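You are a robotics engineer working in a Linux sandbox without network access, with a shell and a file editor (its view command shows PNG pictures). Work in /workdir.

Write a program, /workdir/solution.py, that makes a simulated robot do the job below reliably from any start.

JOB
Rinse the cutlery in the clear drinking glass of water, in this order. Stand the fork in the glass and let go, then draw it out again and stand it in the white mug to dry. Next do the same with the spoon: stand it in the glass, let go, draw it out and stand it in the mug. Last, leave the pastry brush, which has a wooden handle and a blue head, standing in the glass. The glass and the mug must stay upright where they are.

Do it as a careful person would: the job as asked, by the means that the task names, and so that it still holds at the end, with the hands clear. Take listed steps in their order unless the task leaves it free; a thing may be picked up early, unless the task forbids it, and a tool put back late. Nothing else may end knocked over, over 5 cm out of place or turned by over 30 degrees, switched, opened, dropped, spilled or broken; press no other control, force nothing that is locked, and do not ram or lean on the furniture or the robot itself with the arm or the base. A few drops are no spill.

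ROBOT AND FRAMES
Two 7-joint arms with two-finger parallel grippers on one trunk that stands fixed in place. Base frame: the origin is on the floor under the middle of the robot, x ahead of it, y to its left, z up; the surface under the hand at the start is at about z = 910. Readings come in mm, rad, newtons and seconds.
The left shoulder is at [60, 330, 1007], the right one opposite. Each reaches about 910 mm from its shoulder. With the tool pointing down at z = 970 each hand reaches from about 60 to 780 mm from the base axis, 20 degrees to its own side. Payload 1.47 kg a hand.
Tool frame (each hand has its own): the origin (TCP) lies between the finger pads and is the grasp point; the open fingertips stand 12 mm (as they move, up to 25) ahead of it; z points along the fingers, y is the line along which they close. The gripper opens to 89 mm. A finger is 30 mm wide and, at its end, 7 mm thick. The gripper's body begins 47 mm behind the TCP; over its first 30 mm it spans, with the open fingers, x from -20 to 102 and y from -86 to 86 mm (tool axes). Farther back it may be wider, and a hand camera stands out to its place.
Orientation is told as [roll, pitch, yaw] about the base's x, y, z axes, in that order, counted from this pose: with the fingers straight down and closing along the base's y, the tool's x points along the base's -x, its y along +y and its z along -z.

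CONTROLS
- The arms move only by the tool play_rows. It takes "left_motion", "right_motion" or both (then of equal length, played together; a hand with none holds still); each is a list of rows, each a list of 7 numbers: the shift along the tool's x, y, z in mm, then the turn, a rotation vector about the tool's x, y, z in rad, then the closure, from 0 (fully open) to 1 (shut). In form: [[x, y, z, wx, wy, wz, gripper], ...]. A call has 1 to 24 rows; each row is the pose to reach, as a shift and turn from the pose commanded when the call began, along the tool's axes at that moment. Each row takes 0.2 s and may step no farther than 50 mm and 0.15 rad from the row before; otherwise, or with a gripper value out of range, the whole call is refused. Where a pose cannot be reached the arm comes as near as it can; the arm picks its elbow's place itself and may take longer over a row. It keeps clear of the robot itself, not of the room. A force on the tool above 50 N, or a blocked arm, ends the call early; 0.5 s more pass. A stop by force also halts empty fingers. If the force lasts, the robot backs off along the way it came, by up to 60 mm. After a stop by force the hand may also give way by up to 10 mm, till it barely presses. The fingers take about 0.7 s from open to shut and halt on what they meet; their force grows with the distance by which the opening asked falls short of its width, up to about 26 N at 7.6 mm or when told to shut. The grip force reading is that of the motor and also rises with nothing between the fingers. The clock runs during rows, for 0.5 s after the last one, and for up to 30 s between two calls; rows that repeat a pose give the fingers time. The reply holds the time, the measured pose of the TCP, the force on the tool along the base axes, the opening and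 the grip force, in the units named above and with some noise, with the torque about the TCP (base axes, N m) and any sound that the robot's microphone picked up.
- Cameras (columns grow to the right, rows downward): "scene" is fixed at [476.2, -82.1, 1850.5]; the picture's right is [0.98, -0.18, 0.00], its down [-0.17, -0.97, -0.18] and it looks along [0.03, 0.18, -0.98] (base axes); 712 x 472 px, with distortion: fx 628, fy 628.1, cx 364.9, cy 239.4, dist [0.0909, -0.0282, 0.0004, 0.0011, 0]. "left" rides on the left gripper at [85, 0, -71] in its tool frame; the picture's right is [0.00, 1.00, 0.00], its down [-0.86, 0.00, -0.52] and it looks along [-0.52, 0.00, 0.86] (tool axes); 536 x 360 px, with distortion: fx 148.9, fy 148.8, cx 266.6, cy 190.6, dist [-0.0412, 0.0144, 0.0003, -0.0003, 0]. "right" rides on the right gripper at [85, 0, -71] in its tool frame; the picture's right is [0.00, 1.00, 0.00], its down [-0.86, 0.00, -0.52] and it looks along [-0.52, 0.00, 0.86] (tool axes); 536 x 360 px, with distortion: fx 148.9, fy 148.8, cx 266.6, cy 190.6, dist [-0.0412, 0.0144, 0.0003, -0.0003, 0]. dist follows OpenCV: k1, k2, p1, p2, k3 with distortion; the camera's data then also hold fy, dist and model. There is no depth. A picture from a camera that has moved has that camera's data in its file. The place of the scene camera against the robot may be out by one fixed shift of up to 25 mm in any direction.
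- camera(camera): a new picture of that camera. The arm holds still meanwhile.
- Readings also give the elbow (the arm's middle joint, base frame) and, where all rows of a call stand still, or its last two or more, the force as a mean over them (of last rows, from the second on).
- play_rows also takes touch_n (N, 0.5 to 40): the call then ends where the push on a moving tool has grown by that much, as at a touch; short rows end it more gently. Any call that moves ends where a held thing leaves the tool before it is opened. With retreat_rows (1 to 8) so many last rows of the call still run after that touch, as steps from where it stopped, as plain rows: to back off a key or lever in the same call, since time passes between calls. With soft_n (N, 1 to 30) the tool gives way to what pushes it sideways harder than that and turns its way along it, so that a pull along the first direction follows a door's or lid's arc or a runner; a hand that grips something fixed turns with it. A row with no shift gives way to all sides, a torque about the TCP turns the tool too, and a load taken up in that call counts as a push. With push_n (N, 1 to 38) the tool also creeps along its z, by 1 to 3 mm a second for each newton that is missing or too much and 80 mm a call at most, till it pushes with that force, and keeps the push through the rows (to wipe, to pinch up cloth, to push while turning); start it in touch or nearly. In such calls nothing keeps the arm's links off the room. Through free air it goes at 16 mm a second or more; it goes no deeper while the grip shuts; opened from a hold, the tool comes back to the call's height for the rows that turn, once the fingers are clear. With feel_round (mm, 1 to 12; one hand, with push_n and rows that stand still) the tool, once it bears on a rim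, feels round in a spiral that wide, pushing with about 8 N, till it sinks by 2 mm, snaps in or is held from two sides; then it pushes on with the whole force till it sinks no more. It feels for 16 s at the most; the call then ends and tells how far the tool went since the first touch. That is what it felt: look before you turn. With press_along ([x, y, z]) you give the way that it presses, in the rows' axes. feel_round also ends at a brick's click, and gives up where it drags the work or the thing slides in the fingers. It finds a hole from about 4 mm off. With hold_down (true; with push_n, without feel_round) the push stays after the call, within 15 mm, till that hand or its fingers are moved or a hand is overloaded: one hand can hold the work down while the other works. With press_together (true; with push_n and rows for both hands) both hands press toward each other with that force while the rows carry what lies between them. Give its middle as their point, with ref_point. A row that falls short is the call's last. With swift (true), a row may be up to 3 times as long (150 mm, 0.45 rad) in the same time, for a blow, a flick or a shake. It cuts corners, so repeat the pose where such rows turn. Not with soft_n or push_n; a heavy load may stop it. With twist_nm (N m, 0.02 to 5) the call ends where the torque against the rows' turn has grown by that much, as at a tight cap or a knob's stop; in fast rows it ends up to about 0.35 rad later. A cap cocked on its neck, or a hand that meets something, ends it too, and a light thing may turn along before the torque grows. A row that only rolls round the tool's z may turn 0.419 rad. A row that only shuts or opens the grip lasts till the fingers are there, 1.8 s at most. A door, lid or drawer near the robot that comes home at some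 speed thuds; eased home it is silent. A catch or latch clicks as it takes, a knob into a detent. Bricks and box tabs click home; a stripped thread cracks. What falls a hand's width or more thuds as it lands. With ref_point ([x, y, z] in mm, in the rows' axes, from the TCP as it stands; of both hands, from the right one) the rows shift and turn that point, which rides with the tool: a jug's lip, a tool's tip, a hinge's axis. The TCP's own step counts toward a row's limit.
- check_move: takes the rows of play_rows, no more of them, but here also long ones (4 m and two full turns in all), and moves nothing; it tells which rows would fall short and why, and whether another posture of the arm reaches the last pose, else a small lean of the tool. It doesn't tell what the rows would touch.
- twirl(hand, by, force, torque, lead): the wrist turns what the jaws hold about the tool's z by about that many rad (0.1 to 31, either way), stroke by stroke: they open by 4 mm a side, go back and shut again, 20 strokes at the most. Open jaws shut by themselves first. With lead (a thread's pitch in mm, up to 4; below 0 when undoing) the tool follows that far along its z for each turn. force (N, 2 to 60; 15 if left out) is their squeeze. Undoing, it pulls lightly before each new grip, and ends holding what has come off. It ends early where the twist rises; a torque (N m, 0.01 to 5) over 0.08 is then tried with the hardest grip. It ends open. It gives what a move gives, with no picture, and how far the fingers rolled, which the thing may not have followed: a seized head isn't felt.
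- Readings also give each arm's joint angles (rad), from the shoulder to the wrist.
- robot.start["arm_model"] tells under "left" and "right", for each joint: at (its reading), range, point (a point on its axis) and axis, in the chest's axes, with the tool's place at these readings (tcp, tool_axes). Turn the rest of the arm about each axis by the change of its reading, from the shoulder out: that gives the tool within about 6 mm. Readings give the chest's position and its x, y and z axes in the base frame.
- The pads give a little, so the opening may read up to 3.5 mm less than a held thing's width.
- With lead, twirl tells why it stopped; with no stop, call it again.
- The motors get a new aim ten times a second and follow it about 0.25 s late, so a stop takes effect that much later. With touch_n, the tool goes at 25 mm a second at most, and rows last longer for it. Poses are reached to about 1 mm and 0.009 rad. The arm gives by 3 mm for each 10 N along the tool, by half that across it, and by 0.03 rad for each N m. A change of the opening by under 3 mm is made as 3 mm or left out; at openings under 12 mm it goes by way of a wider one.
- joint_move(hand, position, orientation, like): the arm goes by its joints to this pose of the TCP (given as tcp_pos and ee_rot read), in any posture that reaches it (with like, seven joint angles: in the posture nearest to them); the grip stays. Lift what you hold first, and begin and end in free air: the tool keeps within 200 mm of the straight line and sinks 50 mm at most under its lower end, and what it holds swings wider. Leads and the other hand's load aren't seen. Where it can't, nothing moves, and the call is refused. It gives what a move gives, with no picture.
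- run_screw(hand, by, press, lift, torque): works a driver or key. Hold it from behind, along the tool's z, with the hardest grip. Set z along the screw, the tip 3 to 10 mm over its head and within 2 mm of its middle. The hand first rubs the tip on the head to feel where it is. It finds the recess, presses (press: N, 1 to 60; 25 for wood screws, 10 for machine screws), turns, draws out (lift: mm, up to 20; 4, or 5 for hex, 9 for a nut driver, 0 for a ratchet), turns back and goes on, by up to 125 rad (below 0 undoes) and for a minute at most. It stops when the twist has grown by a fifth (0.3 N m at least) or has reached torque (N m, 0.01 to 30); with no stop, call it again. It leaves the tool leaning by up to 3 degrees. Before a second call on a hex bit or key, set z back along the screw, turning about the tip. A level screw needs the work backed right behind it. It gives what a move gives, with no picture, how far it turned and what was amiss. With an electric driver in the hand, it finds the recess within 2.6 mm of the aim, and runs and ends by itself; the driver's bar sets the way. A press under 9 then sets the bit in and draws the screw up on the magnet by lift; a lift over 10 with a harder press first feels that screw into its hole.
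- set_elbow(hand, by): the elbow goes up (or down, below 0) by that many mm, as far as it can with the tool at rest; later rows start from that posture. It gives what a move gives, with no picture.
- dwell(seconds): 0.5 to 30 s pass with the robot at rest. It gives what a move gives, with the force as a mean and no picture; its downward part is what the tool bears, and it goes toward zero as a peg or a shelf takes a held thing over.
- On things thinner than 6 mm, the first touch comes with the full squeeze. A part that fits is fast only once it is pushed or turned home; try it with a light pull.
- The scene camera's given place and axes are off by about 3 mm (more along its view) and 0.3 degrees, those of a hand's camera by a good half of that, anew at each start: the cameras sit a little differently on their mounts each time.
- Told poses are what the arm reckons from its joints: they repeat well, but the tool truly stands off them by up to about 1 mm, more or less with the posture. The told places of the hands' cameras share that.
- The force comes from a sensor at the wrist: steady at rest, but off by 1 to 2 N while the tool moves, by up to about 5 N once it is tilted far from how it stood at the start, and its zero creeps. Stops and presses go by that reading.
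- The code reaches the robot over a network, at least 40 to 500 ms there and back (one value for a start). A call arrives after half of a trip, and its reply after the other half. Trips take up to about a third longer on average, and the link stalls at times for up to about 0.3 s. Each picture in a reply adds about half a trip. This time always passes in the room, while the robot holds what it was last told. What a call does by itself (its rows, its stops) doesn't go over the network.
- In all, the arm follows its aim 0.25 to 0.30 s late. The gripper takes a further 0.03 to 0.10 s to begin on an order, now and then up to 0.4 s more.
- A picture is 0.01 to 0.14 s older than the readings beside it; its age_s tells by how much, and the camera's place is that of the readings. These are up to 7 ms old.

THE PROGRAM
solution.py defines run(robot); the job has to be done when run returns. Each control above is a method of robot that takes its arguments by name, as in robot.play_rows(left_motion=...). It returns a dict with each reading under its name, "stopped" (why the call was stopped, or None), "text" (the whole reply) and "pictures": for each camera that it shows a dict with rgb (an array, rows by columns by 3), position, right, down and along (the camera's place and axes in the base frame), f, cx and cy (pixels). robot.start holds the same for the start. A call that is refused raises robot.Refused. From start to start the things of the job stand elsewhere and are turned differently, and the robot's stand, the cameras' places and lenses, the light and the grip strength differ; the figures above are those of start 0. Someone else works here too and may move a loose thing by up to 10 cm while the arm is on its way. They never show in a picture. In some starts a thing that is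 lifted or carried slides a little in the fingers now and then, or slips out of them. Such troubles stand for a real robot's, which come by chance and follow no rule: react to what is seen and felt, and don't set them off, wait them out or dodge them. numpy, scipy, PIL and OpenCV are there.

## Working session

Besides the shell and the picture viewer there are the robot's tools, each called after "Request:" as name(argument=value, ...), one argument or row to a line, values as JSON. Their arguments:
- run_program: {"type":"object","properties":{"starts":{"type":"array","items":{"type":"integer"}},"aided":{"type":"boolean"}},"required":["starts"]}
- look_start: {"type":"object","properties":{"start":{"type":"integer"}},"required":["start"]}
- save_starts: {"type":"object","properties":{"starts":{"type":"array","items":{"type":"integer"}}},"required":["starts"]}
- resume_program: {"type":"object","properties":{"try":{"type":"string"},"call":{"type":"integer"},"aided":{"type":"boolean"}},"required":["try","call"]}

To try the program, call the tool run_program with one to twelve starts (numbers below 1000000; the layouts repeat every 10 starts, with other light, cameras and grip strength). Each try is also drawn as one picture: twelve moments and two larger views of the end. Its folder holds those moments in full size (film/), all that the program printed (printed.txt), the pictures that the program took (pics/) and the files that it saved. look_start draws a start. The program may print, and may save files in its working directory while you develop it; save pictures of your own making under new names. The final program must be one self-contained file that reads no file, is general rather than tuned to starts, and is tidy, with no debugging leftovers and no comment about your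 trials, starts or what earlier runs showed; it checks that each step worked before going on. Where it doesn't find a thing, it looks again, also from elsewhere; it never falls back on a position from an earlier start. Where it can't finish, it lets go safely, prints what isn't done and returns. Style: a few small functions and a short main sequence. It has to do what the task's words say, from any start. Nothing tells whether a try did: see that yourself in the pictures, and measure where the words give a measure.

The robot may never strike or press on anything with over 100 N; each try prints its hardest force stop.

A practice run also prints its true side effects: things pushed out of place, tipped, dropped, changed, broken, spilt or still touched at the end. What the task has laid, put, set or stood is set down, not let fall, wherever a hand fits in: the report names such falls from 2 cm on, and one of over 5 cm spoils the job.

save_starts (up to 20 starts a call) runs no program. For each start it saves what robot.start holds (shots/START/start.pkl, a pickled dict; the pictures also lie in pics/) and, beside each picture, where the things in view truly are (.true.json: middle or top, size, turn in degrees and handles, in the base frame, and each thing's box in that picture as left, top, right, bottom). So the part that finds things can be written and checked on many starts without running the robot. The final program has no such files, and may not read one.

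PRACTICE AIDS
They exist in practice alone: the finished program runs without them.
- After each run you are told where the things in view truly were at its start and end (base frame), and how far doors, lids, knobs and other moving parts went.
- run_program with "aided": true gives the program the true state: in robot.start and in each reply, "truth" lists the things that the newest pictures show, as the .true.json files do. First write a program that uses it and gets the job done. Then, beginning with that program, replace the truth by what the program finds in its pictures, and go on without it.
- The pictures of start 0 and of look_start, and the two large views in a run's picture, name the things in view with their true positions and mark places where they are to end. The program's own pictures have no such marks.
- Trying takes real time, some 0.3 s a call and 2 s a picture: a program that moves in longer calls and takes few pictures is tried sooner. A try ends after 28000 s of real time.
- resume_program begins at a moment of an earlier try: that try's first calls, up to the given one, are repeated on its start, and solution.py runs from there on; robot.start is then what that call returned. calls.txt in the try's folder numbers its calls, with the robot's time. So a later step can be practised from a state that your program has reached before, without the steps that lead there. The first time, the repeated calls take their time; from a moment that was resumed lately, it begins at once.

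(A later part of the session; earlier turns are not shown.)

Request:
run_program(
  starts=[70,71,72,73,74,75,76,77,78,79],
  aided=true,
)

```text
start 70: the program ran to its end; ended at 634 s after 394 calls; force stops 0; side effects: none; picture: runs/017_start70/film.png
truly, at the start (base frame, mm): fork middle [658.0, 54.0, 921.0], turned -171.0 degrees; tumbler top [635.0, 186.0, 922.0], turned -119.0 degrees; mug top [820.0, 17.0, 917.0], turned -78.0 degrees; spoon middle [478.0, 136.0, 919.0], turned -63.0 degrees; pastry brush middle [480.0, -100.0, 916.0], turned -45.0 degrees; dish cloth middle [525.0, -318.0, 914.0], its own corners [[405.0, -213.0, 916.0], [420.0, -438.0, 913.0], [646.0, -419.0, 913.0], [630.0, -205.0, 913.0]], 99% lying open; tumbler middle [635.0, 186.0, 956.0], turned -119.0 degrees
truly, at the end (base frame, mm): fork middle [801.0, 18.0, 998.0], turned -1.0 degrees; mug top [827.0, 14.0, 917.0], turned -82.0 degrees; spoon middle [812.0, 39.0, 995.0], turned -50.0 degrees; pastry brush middle [612.0, 213.0, 1010.0], turned -51.0 degrees; dish cloth middle [525.0, -318.0, 914.0], its own corners [[405.0, -213.0, 916.0], [420.0, -438.0, 913.0], [646.0, -419.0, 913.0], [630.0, -205.0, 913.0]], 99% lying open; tumbler middle [635.0, 186.0, 956.0], turned -119.0 degrees; kettle switch middle [683.0, -304.0, 948.0], turned to 0.0 degrees (shut 0.0, open 14.0)
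truly, parts that move: kettle switch turns from 0 (shut) to 14 (open) degrees: 0 at the start, 0 to 0 on the way, 0 at the end; top sink unit drawer slides from 0 (shut) to 475 (open) mm: 0 at the start, 0 to 0 on the way, 0 at the end; kettle lid turns from 0 (shut) to 82 (open) degrees: -0 at the start, -0 to -0 on the way, -0 at the end; second sink unit drawer slides from 0 (shut) to 475 (open) mm: 0 at the start, 0 to 0 on the way, 0 at the end; tap spout turns from 0 (shut) to 60 (open) degrees: 0 at the start, 0 to 0 on the way, 0 at the end; tap lever turns from 0 (shut) to 40 (open) degrees: 0 at the start, 0 to 0 on the way, 0 at the end
the fork slipped out
the glass is not where it was
the way into the mug is not clear
the spoon has slid in the left hand
the glass is not where it was

start 71: the program ran to its end; ended at 609 s after 377 calls; force stops 0; side effects: none; picture: runs/017_start71/film.png
truly, at the start (base frame, mm): fork middle [483.0, 56.0, 921.0], turned -94.0 degrees; tumbler top [558.0, 123.0, 922.0], turned -97.0 degrees; mug top [579.0, -134.0, 917.0], turned 18.0 degrees; spoon middle [390.0, 50.0, 919.0], turned -78.0 degrees; pastry brush middle [430.0, -150.0, 916.0], turned -45.0 degrees; tumbler middle [558.0, 123.0, 956.0], turned -97.0 degrees; dish cloth middle [475.0, -368.0, 914.0], its own corners [[355.0, -263.0, 916.0], [370.0, -488.0, 913.0], [596.0, -469.0, 913.0], [580.0, -255.0, 913.0]], 99% lying open; mug middle [596.0, -129.0, 957.0], turned 18.0 degrees; kettle switch middle [633.0, -354.0, 948.0], turned to 0.0 degrees (shut 0.0, open 14.0); top sink unit drawer middle [574.0, -278.0, 787.0], slid to 0.0 (shut 0.0, open 475.0); kettle lid middle [743.0, -358.0, 1125.0], turned to -0.0 degrees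 (shut 0.0, open 82.0)
truly, at the end (base frame, mm): fork middle [556.0, -118.0, 1000.0], turned -22.0 degrees; tumbler top [558.0, 123.0, 922.0], turned -97.0 degrees; mug top [579.0, -134.0, 917.0], turned 18.0 degrees; spoon middle [575.0, -108.0, 992.0], turned -81.0 degrees; pastry brush middle [545.0, 157.0, 1011.0], turned -69.0 degrees; dish cloth middle [475.0, -368.0, 914.0], its own corners [[355.0, -263.0, 916.0], [370.0, -488.0, 913.0], [596.0, -469.0, 913.0], [580.0, -255.0, 913.0]], 99% lying open; kettle switch middle [633.0, -354.0, 948.0], turned to 0.0 degrees (shut 0.0, open 14.0); tumbler middle [558.0, 123.0, 956.0], turned -97.0 degrees; mug middle [596.0, -129.0, 957.0], turned 18.0 degrees; kettle lid middle [743.0, -358.0, 1125.0], turned to -0.0 degrees (shut 0.0, open 82.0)
truly, parts that move: kettle switch turns from 0 (shut) to 14 (open) degrees: 0 at the start, 0 to 0 on the way, 0 at the end; top sink unit drawer slides from 0 (shut) to 475 (open) mm: 0 at the start, 0 to 0 on the way, 0 at the end; kettle lid turns from 0 (shut) to 82 (open) degrees: -0 at the start, -0 to -0 on the way, -0 at the end; tap spout turns from 0 (shut) to 60 (open) degrees: 0 at the start, 0 to 0 on the way, 0 at the end; tap lever turns from 0 (shut) to 40 (open) degrees: 0 at the start, 0 to 0 on the way, 0 at the end; second sink unit drawer slides from 0 (shut) to 475 (open) mm: 0 at the start, 0 to 0 on the way, 0 at the end
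the pastry brush slipped out
the pastry brush slipped out
the left arm has no clear way
the left arm has no clear way
the left arm has no clear way

start 72: the program ran to its end; ended at 665 s after 385 calls; force stops 0; side effects: none; picture: runs/017_start72/film.png
truly, at the start (base frame, mm): fork middle [514.0, 184.0, 921.0], turned 55.0 degrees; tumbler top [672.0, 132.0, 922.0], turned -114.0 degrees; mug top [619.0, -39.0, 917.0], turned 116.0 degrees; spoon middle [400.0, 140.0, 919.0], turned -90.0 degrees; pastry brush middle [413.0, -59.0, 916.0], turned 11.0 degrees; dish cloth middle [475.0, -268.0, 914.0], its own corners [[355.0, -163.0, 916.0], [370.0, -388.0, 913.0], [596.0, -369.0, 913.0], [580.0, -154.0, 913.0]], 99% lying open; mug middle [611.0, -23.0, 957.0], turned 116.0 degrees; kettle switch middle [633.0, -254.0, 948.0], turned to 0.0 degrees (shut 0.0, open 14.0); kettle lid middle [743.0, -258.0, 1125.0], turned to -0.0 degrees (shut 0.0, open 82.0); kettle middle [728.0, -282.0, 1024.0], turned -120.0 degrees; top sink unit drawer middle [575.0, -178.0, 787.0], slid to 0.0 (shut 0.0, open 475.0); tumbler middle [672.0, 132.0, 956.0], turned -114.0 degrees
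truly, at the end (base frame, mm): fork middle [594.0, -28.0, 1000.0], turned -14.0 degrees; tumbler top [672.0, 132.0, 922.0], turned -114.0 degrees; mug top [619.0, -40.0, 917.0], turned 115.0 degrees; spoon middle [614.0, -14.0, 993.0], turned -80.0 degrees; pastry brush middle [645.0, 156.0, 1009.0], turned -41.0 degrees; dish cloth middle [475.0, -268.0, 914.0], its own corners [[355.0, -163.0, 916.0], [370.0, -388.0, 913.0], [596.0, -369.0, 913.0], [580.0, -154.0, 913.0]], 99% lying open; kettle switch middle [633.0, -254.0, 948.0], turned to 0.0 degrees (shut 0.0, open 14.0); kettle lid middle [743.0, -258.0, 1125.0], turned to -0.0 degrees (shut 0.0, open 82.0)
truly, parts that move: kettle switch turns from 0 (shut) to 14 (open) degrees: 0 at the start, 0 to 0 on the way, 0 at the end; kettle lid turns from 0 (shut) to 82 (open) degrees: -0 at the start, -0 to -0 on the way, -0 at the end; top sink unit drawer slides from 0 (shut) to 475 (open) mm: 0 at the start, 0 to 0 on the way, 0 at the end; tap spout turns from 0 (shut) to 60 (open) degrees: 0 at the start, 0 to 0 on the way, 0 at the end; tap lever turns from 0 (shut) to 40 (open) degrees: 0 at the start, 0 to 0 on the way, 0 at the end
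stopped in row 1 (right hand): the held thing left the tool; the commanded pose is now the measured one
the pastry brush slipped out
the left arm has no clear way

start 73: the program ran to its end; ended at 491 s after 343 calls; force stops 0; side effects: none; picture: runs/017_start73/film.png
truly, at the start (base frame, mm): fork middle [527.0, 226.0, 922.0], turned -140.0 degrees; tumbler top [862.0, 98.0, 922.0], turned 116.0 degrees; mug top [590.0, -24.0, 917.0], turned -55.0 degrees; spoon middle [390.0, 245.0, 919.0], turned -78.0 degrees; pastry brush middle [400.0, -72.0, 916.0], turned 30.0 degrees; dish cloth middle [475.0, -268.0, 914.0], its own corners [[355.0, -163.0, 916.0], [370.0, -388.0, 913.0], [596.0, -369.0, 913.0], [580.0, -154.0, 913.0]], 99% lying open; mug middle [600.0, -39.0, 957.0], turned -55.0 degrees; kettle lid middle [743.0, -258.0, 1125.0], turned to -0.0 degrees (shut 0.0, open 82.0); kettle switch middle [633.0, -254.0, 948.0], turned to 0.0 degrees (shut 0.0, open 14.0)
truly, at the end (base frame, mm): fork middle [565.0, -10.0, 1000.0], turned -14.0 degrees; mug top [590.0, -24.0, 917.0], turned -55.0 degrees; spoon middle [586.0, 3.0, 993.0], turned -79.0 degrees; pastry brush middle [832.0, 125.0, 1012.0], turned -43.0 degrees; dish cloth middle [475.0, -268.0, 914.0], its own corners [[355.0, -163.0, 916.0], [370.0, -388.0, 913.0], [596.0, -369.0, 913.0], [580.0, -154.0, 913.0]], 99% lying open; kettle switch middle [633.0, -254.0, 948.0], turned to 0.0 degrees (shut 0.0, open 14.0); kettle lid middle [743.0, -258.0, 1125.0], turned to -0.0 degrees (shut 0.0, open 82.0)
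truly, parts that move: kettle lid turns from 0 (shut) to 82 (open) degrees: -0 at the start, -0 to -0 on the way, -0 at the end; kettle switch turns from 0 (shut) to 14 (open) degrees: 0 at the start, 0 to 0 on the way, 0 at the end; tap spout turns from 0 (shut) to 60 (open) degrees: 0 at the start, 0 to 0 on the way, 0 at the end; tap lever turns from 0 (shut) to 40 (open) degrees: 0 at the start, 0 to 0 on the way, 0 at the end; top sink unit drawer slides from 0 (shut) to 475 (open) mm: 0 at the start, 0 to 0 on the way, 0 at the end; wall cupboard light button slides from 0 (shut) to 2 (open) mm: -0 at the start, -0 to -0 on the way, -0 at the end

start 74: the program ran to its end; ended at 984 s after 571 calls; force stops 0; side effects: none; picture: runs/017_start74/film.png
truly, at the start (base frame, mm): fork middle [447.0, 174.0, 921.0], turned 64.0 degrees; tumbler top [683.0, 142.0, 922.0], turned -24.0 degrees; mug top [578.0, -37.0, 917.0], turned 63.0 degrees; spoon middle [300.0, 155.0, 919.0], turned 89.0 degrees; pastry brush middle [365.0, -63.0, 916.0], turned -33.0 degrees; dish cloth middle [425.0, -268.0, 914.0], its own corners [[305.0, -163.0, 916.0], [320.0, -388.0, 913.0], [546.0, -369.0, 913.0], [530.0, -155.0, 913.0]], 99% lying open; mug middle [586.0, -21.0, 957.0], turned 63.0 degrees; kettle switch middle [583.0, -254.0, 948.0], turned to 0.0 degrees (shut 0.0, open 14.0); kettle lid middle [693.0, -258.0, 1125.0], turned to -0.0 degrees (shut 0.0, open 82.0); kettle middle [678.0, -282.0, 1024.0], turned -120.0 degrees; tumbler middle [683.0, 142.0, 956.0], turned -24.0 degrees; top sink unit drawer middle [524.0, -178.0, 787.0], slid to 0.0 (shut 0.0, open 475.0)
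truly, at the end (base frame, mm): fork middle [556.0, -20.0, 999.0], turned -25.0 degrees; tumbler top [683.0, 142.0, 922.0], turned -24.0 degrees; mug top [578.0, -37.0, 917.0], turned 63.0 degrees; spoon middle [574.0, -11.0, 993.0], turned -80.0 degrees; pastry brush middle [359.0, -63.0, 925.0], turned -41.0 degrees; dish cloth middle [425.0, -268.0, 914.0], its own corners [[305.0, -163.0, 916.0], [320.0, -388.0, 913.0], [546.0, -369.0, 913.0], [530.0, -155.0, 913.0]], 99% lying open; kettle switch middle [583.0, -254.0, 948.0], turned to 0.0 degrees (shut 0.0, open 14.0); kettle lid middle [693.0, -258.0, 1125.0], turned to -0.0 degrees (shut 0.0, open 82.0); kettle middle [678.0, -282.0, 1024.0], turned -120.0 degrees
truly, parts that move: kettle switch turns from 0 (shut) to 14 (open) degrees: 0 at the start, 0 to 0 on the way, 0 at the end; kettle lid turns from 0 (shut) to 82 (open) degrees: -0 at the start, -0 to -0 on the way, -0 at the end; top sink unit drawer slides from 0 (shut) to 475 (open) mm: 0 at the start, 0 to 0 on the way, 0 at the end; second sink unit drawer slides from 0 (shut) to 475 (open) mm: 0 at the start, 0 to 0 on the way, 0 at the end; tap spout turns from 0 (shut) to 60 (open) degrees: 0 at the start, 0 to 0 on the way, 0 at the end; tap lever turns from 0 (shut) to 40 (open) degrees: 0 at the start, 0 to 0 on the way, 0 at the end
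the fork slipped out
the right arm fell short
the pastry brush slipped out
the pastry brush is not where it was
the pastry brush is not where it was
the pastry brush is not where it was
the pastry brush is not to be seen
the pastry brush is not where it was
the pastry brush is not where it was
the pastry brush is not where it was
the pastry brush is not where it was
the pastry brush is not where it was
the pastry brush is not where it was
not done: pastry brush into glass

start 75: the program ran to its end; ended at 582 s after 333 calls; force stops 0; side effects: none; picture: runs/017_start75/film.png
truly, at the start (base frame, mm): fork middle [611.0, 218.0, 921.0], turned 26.0 degrees; tumbler top [759.0, -8.0, 922.0], turned 146.0 degrees; mug top [627.0, 40.0, 917.0], turned 92.0 degrees; spoon middle [413.0, 216.0, 920.0], turned -133.0 degrees; pastry brush middle [436.0, 4.0, 916.0], turned -1.0 degrees; dish cloth middle [475.0, -268.0, 914.0], its own corners [[355.0, -163.0, 916.0], [370.0, -388.0, 913.0], [596.0, -369.0, 913.0], [580.0, -155.0, 913.0]], 99% lying open; mug middle [626.0, 58.0, 957.0], turned 92.0 degrees; kettle switch middle [633.0, -254.0, 948.0], turned to 0.0 degrees (shut 0.0, open 14.0); kettle lid middle [743.0, -258.0, 1125.0], turned to -0.0 degrees (shut 0.0, open 82.0)
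truly, at the end (base frame, mm): fork middle [600.0, 46.0, 1000.0], turned -4.0 degrees; tumbler top [759.0, -8.0, 922.0], turned 146.0 degrees; spoon middle [619.0, 64.0, 993.0], turned -70.0 degrees; pastry brush middle [736.0, 20.0, 1011.0], turned -51.0 degrees; dish cloth middle [475.0, -268.0, 914.0], its own corners [[355.0, -163.0, 916.0], [370.0, -388.0, 913.0], [596.0, -369.0, 913.0], [580.0, -155.0, 913.0]], 99% lying open; kettle switch middle [633.0, -254.0, 948.0], turned to 0.0 degrees (shut 0.0, open 14.0); kettle lid middle [743.0, -258.0, 1125.0], turned to -0.0 degrees (shut 0.0, open 82.0)
truly, parts that move: kettle switch turns from 0 (shut) to 14 (open) degrees: 0 at the start, 0 to 0 on the way, 0 at the end; kettle lid turns from 0 (shut) to 82 (open) degrees: -0 at the start, -0 to -0 on the way, -0 at the end; top sink unit drawer slides from 0 (shut) to 475 (open) mm: 0 at the start, 0 to 0 on the way, 0 at the end; tap lever turns from 0 (shut) to 40 (open) degrees: 0 at the start, 0 to 0 on the way, 0 at the end; tap spout turns from 0 (shut) to 60 (open) degrees: 0 at the start, 0 to 0 on the way, 0 at the end

start 76: the program ran to its end; ended at 517 s after 332 calls; force stops 0; side effects: none; picture: runs/017_start76/film.png
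truly, at the start (base frame, mm): fork middle [500.0, 111.0, 921.0], turned -68.0 degrees; tumbler top [818.0, 139.0, 922.0], turned 16.0 degrees; mug top [713.0, -82.0, 917.0], turned -104.0 degrees; spoon middle [360.0, 169.0, 919.0], turned 81.0 degrees; pastry brush middle [432.0, -57.0, 916.0], turned 175.0 degrees; dish cloth middle [475.0, -318.0, 914.0], its own corners [[355.0, -213.0, 916.0], [370.0, -438.0, 913.0], [596.0, -419.0, 913.0], [580.0, -205.0, 913.0]], 99% lying open; kettle switch middle [633.0, -304.0, 948.0], turned to 0.0 degrees (shut 0.0, open 14.0); kettle lid middle [743.0, -308.0, 1125.0], turned to -0.0 degrees (shut 0.0, open 82.0); mug middle [709.0, -99.0, 957.0], turned -104.0 degrees
truly, at the end (base frame, mm): fork middle [688.0, -68.0, 1000.0], turned -13.0 degrees; mug top [713.0, -81.0, 917.0], turned -104.0 degrees; spoon middle [711.0, -55.0, 993.0], turned -80.0 degrees; pastry brush middle [788.0, 158.0, 1010.0], turned -32.0 degrees; dish cloth middle [475.0, -318.0, 914.0], its own corners [[355.0, -213.0, 916.0], [370.0, -438.0, 913.0], [596.0, -419.0, 913.0], [580.0, -205.0, 913.0]], 99% lying open; kettle switch middle [633.0, -304.0, 948.0], turned to 0.0 degrees (shut 0.0, open 14.0); kettle lid middle [743.0, -308.0, 1125.0], turned to -0.0 degrees (shut 0.0, open 82.0)
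truly, parts that move: kettle switch turns from 0 (shut) to 14 (open) degrees: 0 at the start, 0 to 0 on the way, 0 at the end; kettle lid turns from 0 (shut) to 82 (open) degrees: -0 at the start, -0 to -0 on the way, -0 at the end; tap spout turns from 0 (shut) to 60 (open) degrees: 0 at the start, 0 to 0 on the way, 0 at the end; tap lever turns from 0 (shut) to 40 (open) degrees: 0 at the start, 0 to 0 on the way, 0 at the end; top sink unit drawer slides from 0 (shut) to 475 (open) mm: 0 at the start, 0 to 0 on the way, 0 at the end

start 77: the program ran to its end; ended at 514 s after 333 calls; force stops 0; side effects: none; picture: runs/017_start77/film.png
truly, at the start (base frame, mm): fork middle [489.0, 170.0, 921.0], turned -91.0 degrees; tumbler top [809.0, 189.0, 922.0], turned 136.0 degrees; mug top [771.0, -18.0, 917.0], turned 65.0 degrees; spoon middle [365.0, 106.0, 919.0], turned 74.0 degrees; pastry brush middle [523.0, -45.0, 916.0], turned 169.0 degrees; dish cloth middle [475.0, -268.0, 914.0], its own corners [[355.0, -163.0, 916.0], [370.0, -388.0, 913.0], [596.0, -369.0, 913.0], [580.0, -154.0, 913.0]], 99% lying open; kettle switch middle [633.0, -254.0, 948.0], turned to 0.0 degrees (shut 0.0, open 14.0); kettle lid middle [743.0, -258.0, 1125.0], turned to -0.0 degrees (shut 0.0, open 82.0); top sink unit drawer middle [575.0, -178.0, 787.0], slid to 0.0 (shut 0.0, open 475.0); kettle middle [728.0, -282.0, 1024.0], turned -120.0 degrees
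truly, at the end (base frame, mm): fork middle [753.0, -9.0, 999.0], turned -12.0 degrees; spoon middle [767.0, 6.0, 994.0], turned -62.0 degrees; pastry brush middle [774.0, 183.0, 1010.0], turned 10.0 degrees; dish cloth middle [475.0, -268.0, 914.0], its own corners [[355.0, -163.0, 916.0], [370.0, -388.0, 913.0], [596.0, -369.0, 913.0], [580.0, -154.0, 913.0]], 99% lying open; kettle switch middle [633.0, -254.0, 948.0], turned to 0.0 degrees (shut 0.0, open 14.0); kettle lid middle [743.0, -258.0, 1125.0], turned to -0.0 degrees (shut 0.0, open 82.0)
truly, parts that move: kettle switch turns from 0 (shut) to 14 (open) degrees: 0 at the start, 0 to 0 on the way, 0 at the end; kettle lid turns from 0 (shut) to 82 (open) degrees: -0 at the start, -0 to -0 on the way, -0 at the end; top sink unit drawer slides from 0 (shut) to 475 (open) mm: 0 at the start, 0 to 0 on the way, 0 at the end; tap spout turns from 0 (shut) to 60 (open) degrees: 0 at the start, 0 to 0 on the way, 0 at the end; tap lever turns from 0 (shut) to 40 (open) degrees: 0 at the start, 0 to 0 on the way, 0 at the end; second sink unit drawer slides from 0 (shut) to 475 (open) mm: 0 at the start, 0 to 0 on the way, 0 at the end

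start 78: the program ran to its end; ended at 640 s after 362 calls; force stops 0; side effects: none; picture: runs/017_start78/film.png
truly, at the start (base frame, mm): fork middle [629.0, 144.0, 921.0], turned -177.0 degrees; tumbler top [821.0, 144.0, 922.0], turned 133.0 degrees; mug top [755.0, -57.0, 917.0], turned 174.0 degrees; spoon middle [467.0, 23.0, 919.0], turned -160.0 degrees; pastry brush middle [518.0, -99.0, 916.0], turned -157.0 degrees; dish cloth middle [525.0, -318.0, 914.0], its own corners [[405.0, -213.0, 916.0], [420.0, -438.0, 913.0], [646.0, -419.0, 913.0], [630.0, -204.0, 913.0]], 99% lying open; kettle switch middle [683.0, -304.0, 948.0], turned to 0.0 degrees (shut 0.0, open 14.0); mug middle [737.0, -55.0, 957.0], turned 174.0 degrees
truly, at the end (base frame, mm): fork middle [731.0, -41.0, 1000.0], turned -22.0 degrees; mug top [755.0, -57.0, 917.0], turned 174.0 degrees; spoon middle [746.0, -32.0, 993.0], turned -69.0 degrees; pastry brush middle [795.0, 160.0, 1010.0], turned -30.0 degrees; dish cloth middle [525.0, -318.0, 914.0], its own corners [[405.0, -213.0, 916.0], [420.0, -438.0, 913.0], [646.0, -419.0, 913.0], [630.0, -204.0, 913.0]], 99% lying open; kettle switch middle [683.0, -304.0, 948.0], turned to 0.0 degrees (shut 0.0, open 14.0)
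truly, parts that move: kettle switch turns from 0 (shut) to 14 (open) degrees: 0 at the start, 0 to 0 on the way, 0 at the end; top sink unit drawer slides from 0 (shut) to 475 (open) mm: 0 at the start, 0 to 0 on the way, 0 at the end; kettle lid turns from 0 (shut) to 82 (open) degrees: -0 at the start, -0 to -0 on the way, -0 at the end; tap lever turns from 0 (shut) to 40 (open) degrees: 0 at the start, 0 to 0 on the way, 0 at the end; second sink unit drawer slides from 0 (shut) to 475 (open) mm: 0 at the start, 0 to 0 on the way, 0 at the end; tap spout turns from 0 (shut) to 60 (open) degrees: 0 at the start, 0 to 0 on the way, 0 at the end
the right hand missed the fork
the fork is not where it was

start 79: the program ran to its end; ended at 527 s after 345 calls; force stops 0; side effects: none; picture: runs/017_start79/film.png
truly, at the start (base frame, mm): fork middle [491.0, 150.0, 921.0], turned 98.0 degrees; tumbler top [635.0, 173.0, 922.0], turned 131.0 degrees; mug top [800.0, -76.0, 917.0], turned 89.0 degrees; spoon middle [407.0, 167.0, 919.0], turned 99.0 degrees; pastry brush middle [515.0, -31.0, 916.0], turned 147.0 degrees; dish cloth middle [475.0, -268.0, 914.0], its own corners [[355.0, -163.0, 916.0], [370.0, -388.0, 913.0], [596.0, -369.0, 913.0], [580.0, -155.0, 913.0]], 99% lying open; tumbler middle [635.0, 173.0, 956.0], turned 131.0 degrees; kettle switch middle [633.0, -254.0, 948.0], turned to 0.0 degrees (shut 0.0, open 14.0); kettle lid middle [743.0, -258.0, 1125.0], turned to -0.0 degrees (shut 0.0, open 82.0); top sink unit drawer middle [574.0, -178.0, 787.0], slid to 0.0 (shut 0.0, open 475.0); kettle middle [728.0, -282.0, 1024.0], turned -120.0 degrees
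truly, at the end (base frame, mm): fork middle [790.0, -73.0, 998.0], turned -10.0 degrees; mug top [816.0, -79.0, 917.0], turned 94.0 degrees; spoon middle [804.0, -51.0, 996.0], turned -59.0 degrees; pastry brush middle [614.0, 202.0, 1010.0], turned -54.0 degrees; dish cloth middle [475.0, -268.0, 914.0], its own corners [[355.0, -163.0, 916.0], [370.0, -388.0, 913.0], [596.0, -369.0, 913.0], [580.0, -155.0, 913.0]], 99% lying open; kettle switch middle [633.0, -254.0, 948.0], turned to 0.0 degrees (shut 0.0, open 14.0); tumbler middle [635.0, 173.0, 956.0], turned 132.0 degrees; kettle lid middle [743.0, -258.0, 1125.0], turned to -0.0 degrees (shut 0.0, open 82.0)
truly, parts that move: kettle switch turns from 0 (shut) to 14 (open) degrees: 0 at the start, 0 to 0 on the way, 0 at the end; kettle lid turns from 0 (shut) to 82 (open) degrees: -0 at the start, -0 to -0 on the way, -0 at the end; top sink unit drawer slides from 0 (shut) to 475 (open) mm: 0 at the start, 0 to 0 on the way, 0 at the end; second sink unit drawer slides from 0 (shut) to 475 (open) mm: 0 at the start, 0 to 0 on the way, 0 at the end; tap spout turns from 0 (shut) to 60 (open) degrees: 0 at the start, 0 to 0 on the way, 0 at the end; tap lever turns from 0 (shut) to 40 (open) degrees: 0 at the start, 0 to 0 on the way, 0 at the end
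the way into the mug is not clear
```

```bash
cd /workdir/dev; wc -l p*.py; cat p1_geom.py p2_kin.py p3_things.py
```

```text
   89 p1_geom.py
   91 p2_kin.py
  155 p3_things.py
  112 p3b_view.py
   36 p3c_fit.py
  249 p4_arm.py
   35 p5_aided.py
  196 p5_see.py
  273 p6_job.py
   31 p7_test.py
   16 p8_lay.py
  123 p9_dev.py
 1406 total
import copy
import itertools

import cv2
import numpy as np
from scipy.spatial.transform import Rotation

COUNTER = 910.0
TOOL_DOWN = np.diag([-1.0, 1.0, -1.0, 1.0])


class Trouble(Exception):
    """A step did not work."""


# ---------------------------------------------------------------- poses (4 x 4, mm)

def shift(x=0.0, y=0.0, z=0.0):
    pose = np.eye(4)
    pose[:3, 3] = x, y, z
    return pose


def turn(axes, *degrees):
    pose = np.eye(4)
    pose[:3, :3] = Rotation.from_euler(axes, np.squeeze(degrees), degrees=True).as_matrix()
    return pose


def shifts(x=0.0, y=0.0, z=0.0):
    offsets = np.stack(np.broadcast_arrays(x, y, z), -1)
    poses = np.tile(np.eye(4), (len(offsets), 1, 1))
    poses[:, :3, 3] = offsets
    return poses


def turns(axis, degrees):
    poses = np.tile(np.eye(4), (len(degrees), 1, 1))
    poses[:, :3, :3] = Rotation.from_euler(axis, np.c_[degrees], degrees=True).as_matrix()
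    return poses


def inverse(pose):
    return np.linalg.inv(pose)


def place(poses, points):
    """The points, given in each of the poses' frames, in the outer frame."""
    return points @ np.swapaxes(poses[..., :3, :3], -1, -2) + poses[..., None, :3, 3]


def rotation_vector(matrices):
    return Rotation.from_matrix(matrices[..., :3, :3]).as_rotvec()


def between(a, b, share):
    """The pose at that share of the way from a to b."""
    pose = a + (b - a) * share
    step = rotation_vector(inverse(a) @ b) * share
    pose[..., :3, :3] = a[..., :3, :3] @ Rotation.from_rotvec(step).as_matrix()
    return pose


def gap(a, b):
    """Distance (mm) and angle (rad) between two poses."""
    step = inverse(a) @ b
    return np.linalg.norm(step[:3, 3]), np.linalg.norm(rotation_vector(step))


def aimed(point, heading, pitch):
    """Tool pose with the fingers swung up from straight down toward a heading, camera on top."""
    return shift(*point) @ turn("ZY", heading + 180, pitch) @ TOOL_DOWN


def unit(vectors):
    return vectors / np.linalg.norm(vectors, axis=-1, keepdims=True)


def climb(vector):
    """The turn about y that takes the x axis to the vector."""
    return turn("Y", -np.degrees(np.arctan2(vector[2], vector[0])))


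def bearing(vector):
    return np.degrees(np.arctan2(vector[1], vector[0]))


def shortfall(value, wanted):
    return np.maximum(wanted - value, 0)

# ---------------------------------------------------------------- arm model

def hand_balls(opening):
    """Balls (x, y, z, radius) that cover the gripper, in the tool frame."""
    half = opening / 2
    balls = [(-45, 0, -100, 24), (88, 0, -82, 24), (58, 0, -107, 12)]
    balls += [(0, 0, z, 45) for z in (-170, -215, -262)]
    for side in (-1, 1):
        balls += [(x, side * (half + 4), z, 8) for x in (-8, 8) for z in (17, 2, -13)]
        balls += [(0, side * (half + 16), -30, 15), (0, side * (39 + 0.75 * half), -45 - half / 2, 15)]
        balls += [(0, side * 23, z, radius) for z, radius in ((-70, 30), (-100, 32), (-130, 35))]
    return np.array(balls, float)


class Chain:
    """Kinematics of one arm, for many postures at once."""

    def __init__(self, model, chest):
        self.at = np.array(model["at"])
        self.low, self.high = np.array(model["range"]).T
        self.low[1] = max(self.low[1], -1.15)   # keeps the elbow from going far behind the back
        self.points = np.array(model["point"]) + chest
        self.axes = unit(np.array(model["axis"]))
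        self.tool = shift(*np.add(model["tcp"], chest))
        self.tool[:3, :3] = Rotation.from_matrix(np.transpose(model["tool_axes"])).as_matrix()
        self.twists = np.zeros((7, 4, 4))
        self.twists[:, :3, :3] = np.cross(np.eye(3), self.axes[:, None])
        self.twists[:, :3, 3] = np.cross(self.points, self.axes)
        shoulder, top, elbow, wrist = self.points[[0, 2, 3, 5]]
        upper, fore = top - shoulder, self.axes[4] * ((wrist - elbow) @ self.axes[4])
        out_elbow, out_wrist = np.sign(shoulder[1]) * self.axes[[3, 5]]
        cover = [(1, shoulder, 80), (1, shoulder + 0.45 * upper, 65), (2, shoulder + 0.75 * upper + 50 * out_elbow, 65),
                 (2, elbow + 95 * out_elbow, 62), (3, elbow + 15 * out_elbow, 65), (3, wrist - 0.8 * fore, 65),
                 (3, wrist - 0.8 * fore + 85 * out_elbow, 55),
                 (4, wrist - 0.52 * fore + 15 * out_wrist, 58), (4, wrist - 0.26 * fore + 70 * out_wrist, 50),
                 (4, wrist + 65 * out_wrist, 55), (5, wrist, 56)]
        self.cover_links, self.cover_points, self.cover_radii = (np.array(column) for column in zip(*cover))

    def links(self, q):
        angle = (q - self.at)[..., None, None]
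        steps = np.eye(4) + np.sin(angle) * self.twists + (1 - np.cos(angle)) * (self.twists @ self.twists)
        return np.stack(list(itertools.accumulate(np.moveaxis(steps, -3, 0), np.matmul)), -3)

    def pose(self, q):
        return self.links(q)[..., 6, :, :] @ self.tool

    def solve(self, goals, q, rounds):
        """Move the postures onto the goal poses by least joint motion; also tells what is left."""
        for _ in range(rounds):
            links = self.links(q)
            tool = links[:, 6] @ self.tool
            miss = np.c_[goals[:, :3, 3] - tool[:, :3, 3], 200 * rotation_vector(goals @ inverse(tool))]
            axes = (links[..., :3, :3] @ self.axes[..., None])[..., 0]
            levers = tool[:, None, :3, 3] - place(links, self.points[:, None])[:, :, 0]
            effect = np.concatenate([np.cross(axes, levers), 200 * axes], 2)
            damped = effect.swapaxes(1, 2) @ effect + 100 * np.eye(6)
            step = (effect @ np.linalg.solve(damped, miss[..., None]))[..., 0]
            q = q + step / np.maximum(1, np.abs(step).max(1, keepdims=True) / 0.4)
        return q, np.linalg.norm(miss, axis=1)

    def first_guess(self, goals, swivel):
        """Elbow-up postures that face the goals, with the hand rolled about right."""
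        q = np.tile([0.0, 0.1, 0.0, 1.5, 0.0, 1.2, 0.0], (len(goals), 1))
        wrist = place(goals, np.array([[0, 0, -240.0]]))[:, 0] - self.points[0]
        q[:, 0] = np.arctan2(wrist[:, 1], wrist[:, 0]) * self.axes[0, 2] - swivel
        q[:, 2] = swivel
        left = inverse(self.pose(q)) @ goals
        roll = np.arctan2(left[:, 1, 0] - left[:, 0, 1], left[:, 0, 0] + left[:, 1, 1])
        q[:, 6] = roll * np.sign(self.axes[6] @ self.tool[:3, 2])
        return q

    def follow(self, ways, swivel):
        """Postures along each way (a row of poses) and whether the way can be followed."""
        q, miss = self.solve(ways[:, 0], self.first_guess(ways[:, 0], swivel), 25)
        q[:, 6] = (q[:, 6] + np.pi) % (2 * np.pi) - np.pi
        postures, fine = [q], miss < 1
        for k, share in itertools.product(range(1, ways.shape[1]), (1 / 3, 2 / 3, 1)):
            q, miss = self.solve(between(ways[:, k - 1], ways[:, k], share), q, 5)
            fine &= (miss < 1) & (np.abs(q - postures[-1]).max(1) < 0.7)
            postures.append(q)
        return np.stack(postures, 1), fine

    def balls(self, q, at_tool):
        """Balls that cover the arm in these postures; at_tool ride in the tool frame."""
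        links = self.links(q)
        centres = np.concatenate([place(links[..., self.cover_links, :, :], self.cover_points[:, None])[..., 0, :],
                                  place(links[..., 6, :, :] @ self.tool, at_tool[:, :3])], -2)
        radii = np.r_[self.cover_radii, at_tool[:, 3]]
        return np.concatenate([centres, np.broadcast_to(radii[:, None], centres.shape[:-1] + (1,))], -1)



# ---------------------------------------------------------------- the things

def strokes(line, edge=0, rise=0, warm=0, dark=0, new=0):
    """Rows (start, end, weights) that trace a line, with the weight of each clue that is sought along it."""
    return np.c_[line[:-1], line[1:], np.tile([edge, rise, warm, dark, new], (len(line) - 1, 1))]


class Thing:
    def __init__(self, name, sure):
        self.name = name
        self.sure = sure      # the grade from which a match counts
        self.pose = None      # in the base frame, while no hand holds it
        self.lost = True      # whether it has to be sought
        self.sought = 0       # how many outlooks have been tried for it
        self.ruled_out = []   # places where it was not
        self.vessel = None    # the vessel that it stands in

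    @property
    def centre(self):
        return self.pose[:2, 3]


class Utensil(Thing):
    """Own frame: x runs from the handle to the head, z = 0 is the top that it lies on."""

    half_turn = 180

    def __init__(self, name, sure, neck, thickness, stations):
        super().__init__(name, sure)
        self.neck, self.thickness, self.dropped = neck, thickness, False
        stations = np.array(stations, float)
        self.along = np.linspace(stations[0, 0], stations[-1, 0], 60)
        self.half, self.edge, keel = (np.interp(self.along, stations[:, 0], stations[:, k]) for k in (1, 2, 3))
        corners = [self.line(side * self.half, self.edge + face * thickness / 2) for side in (-1, 1) for face in (-1, 1)]
        self.sections = np.stack(corners + [self.line(0, keel - thickness / 2)], 1)
        self.spine = self.line(0, self.edge)
        self.balls = np.c_[self.spine, self.half + 4][np.linspace(2, 57, 11).astype(int)]
        self.marks = None

    def line(self, y, z):
        return np.stack(np.broadcast_arrays(self.along, y, z), 1)

    def at(self, along):
        return np.array([along, 0, np.interp(along, self.along, self.edge)])

    def rolled(self, along, degrees):
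        """Its pose after a roll about its own course at that place."""
        course = shift(*self.at(along)) @ climb(self.at(along + 12) - self.at(along - 12))
        return course @ turn("X", degrees) @ inverse(course)

    def width(self, along):
        return 2 * np.interp(along, self.along, self.half)

    def balls_at(self, pose):
        return np.c_[place(pose, self.balls[:, :3]), self.balls[:, 3]]

    def outline(self, eye):
        """Strokes of its silhouette and marks, seen from a point of its own frame."""
        across = np.cross(np.gradient(self.spine, axis=0), self.spine - eye)
        reach = (self.sections * across[:, None]).sum(2)
        one, other = (self.sections[np.arange(60), pick(reach, 1)] for pick in (np.argmin, np.argmax))
        ends = np.linspace(other[0], one[0], 4), np.linspace(one[-1], other[-1], 2 + int(self.half[-1]))
        edges = np.vstack([strokes(line, edge=1, rise=0.5) for line in (one, other[::-1], *ends)])
        edges[edges[:, 0] > 20, 6] = 3
        return np.vstack([edges, self.marks])

    def handle_outline(self, eye):
        outline = self.outline(eye)
        return outline[outline[:, 0] < -10]


class Vessel(Thing):
    """Own frame: on the counter, under its axis."""

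    half_turn = 0

    def __init__(self, name, sure, radius, floor, rim, bores, rings):
        super().__init__(name, sure)
        self.radius, self.floor, self.rim, self.bores = radius, COUNTER + floor, COUNTER + rim, bores
        circle = np.exp(2j * np.pi * np.arange(61) / 60)
        self.rings = np.vstack([strokes(np.c_[r * circle.real, r * circle.imag, np.full(61, rim)], **clues)
                                for r, clues in rings.items()])

    def bore(self, z):
        return np.interp(z, (self.floor, self.rim), self.bores)

    def outline(self, eye):
        return self.rings


def make_utensils():
    """A station is a place along the utensil, its half width, and the heights of its edge and keel."""
    fork = Utensil("fork", 0.43, -5, 2.4, [
        (-97.5, 2, 1.2, 1.2), (-94, 4.5, 1.4, 1.4), (-88, 5, 2, 2), (-50, 4.6, 6, 6), (-10, 3.4, 10, 10),
        (10, 2.8, 11, 11), (18, 3.2, 10, 10), (26, 6.5, 8, 8), (36, 10.8, 4.5, 4.5), (45, 12, 2, 2),
        (53, 12.2, 1.2, 1.2), (65, 12, 3.5, 3.5), (80, 11.6, 10.5, 10.5), (97.5, 11, 21, 21)])
    spoon = Utensil("spoon", 0.43, 5, 2.2, [
        (-94.5, 2, 1.2, 1.2), (-91, 5, 1.5, 1.5), (-85, 5.5, 2.2, 2.2), (-26, 4.4, 11, 11), (10, 3.1, 16, 16),
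        (22, 2.7, 17, 17), (31, 2.8, 15, 15), (34, 6, 13.5, 11), (38, 11.5, 12.5, 6.5), (48, 17, 12, 2.5),
        (62, 19.3, 12.5, 1), (78, 15.7, 13.5, 4), (89, 9, 14.5, 9), (94.5, 2, 15, 15)])
    brush = Utensil("pastry brush", 0.6, 0, 9, [
        (-103.5, 3, 5, 5), (-100, 7.5, 5, 5), (-94, 9.2, 5, 5), (-30, 8.6, 5, 5), (5, 10.5, 5, 5), (39, 14, 5, 5),
        (41, 17.5, 5.5, 5.5), (103, 17, 5.5, 5.5)])
    for utensil in (fork, spoon, brush):
        spine = utensil.spine
        marks = [strokes(spine, new=3)]
        marks += [strokes(spine[end] + np.outer(np.arange(3, 22, 3), unit(spine[end] - spine[inner])), new=-6)
                  for end, inner in ((0, 4), (-1, -5))]
        if utensil is brush:
            marks += [strokes(spine[:42], warm=2.5), strokes(spine[43:], warm=-5)]
        else:
            marks += [strokes(spine[:38], dark=0.5)]
            marks += [strokes(utensil.line(side * (utensil.half + 8), utensil.edge)[:34], dark=-0.7) for side in (-1, 1)]
            marks += [strokes(spine[end] + np.outer(np.arange(8, 42, 3), (way, 0, 0)), edge=-2, dark=-1.5) for end, way in ((0, -1), (-1, 1))]
        utensil.marks = np.vstack(marks)
    return fork, spoon, brush


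def make_vessels():
    glass = Vessel("glass", 0.45, 42, 12, 92, (31, 37), {37: {"rise": -1}, 40.5: {"rise": 1}})
    mug = Vessel("mug", 0.6, 58, 7, 95, (34, 35), {34.5: {"rise": 1}, 39.5: {"edge": 0.6}})
    return glass, mug


def leaning(utensil, vessel, lean, face, margin):
    """Pose on the floor of a vessel at the origin, head toward its +x wall; and the gap left at the rim."""
    pose = turn("YX", 90 - lean, face)
    points = place(pose, utensil.sections.reshape(-1, 3))
    rise = vessel.floor - points[:, 2].min()
    x, y, z = points[points[:, 2] + rise < vessel.rim + 2].T
    reach = np.sqrt(vessel.bore(z + rise) ** 2 - y ** 2)
    ahead = (reach - x).min() - margin
    return shift(ahead, 0, rise) @ pose, (reach + x + ahead).min()


def resting(utensil, vessel, face, margin=0.0):
    """Pose leant so far that it comes within the margin of the rim."""
    poses = (leaning(utensil, vessel, lean, face, margin) for lean in np.arange(55, 10, -0.5))
    return next(pose for pose, spare in poses if spare > margin)


def way_in(utensil, vessel, lean, face):
    """Poses over the rim, on the floor, and leant to the rim, for a vessel at the origin."""
    spare = leaning(utensil, vessel, lean, face, 0)[1]
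    down = leaning(utensil, vessel, lean, face, np.clip(0.3 * spare, 4, 10))[0]
    over = shift(z=vessel.rim - vessel.floor + 34) @ down
    over[0, 3] -= place(over, utensil.spine[-8:]).mean(0)[0]
    return np.array([over, down, shift(z=1) @ resting(utensil, vessel, face, 2.5)])


def stance(pose):
    """The heading of a utensil, and its face: 0 if it is the right side up, else 180."""
    return bearing(pose[:3, 0]), 0 if pose[2, 2] > 0 else 180
```

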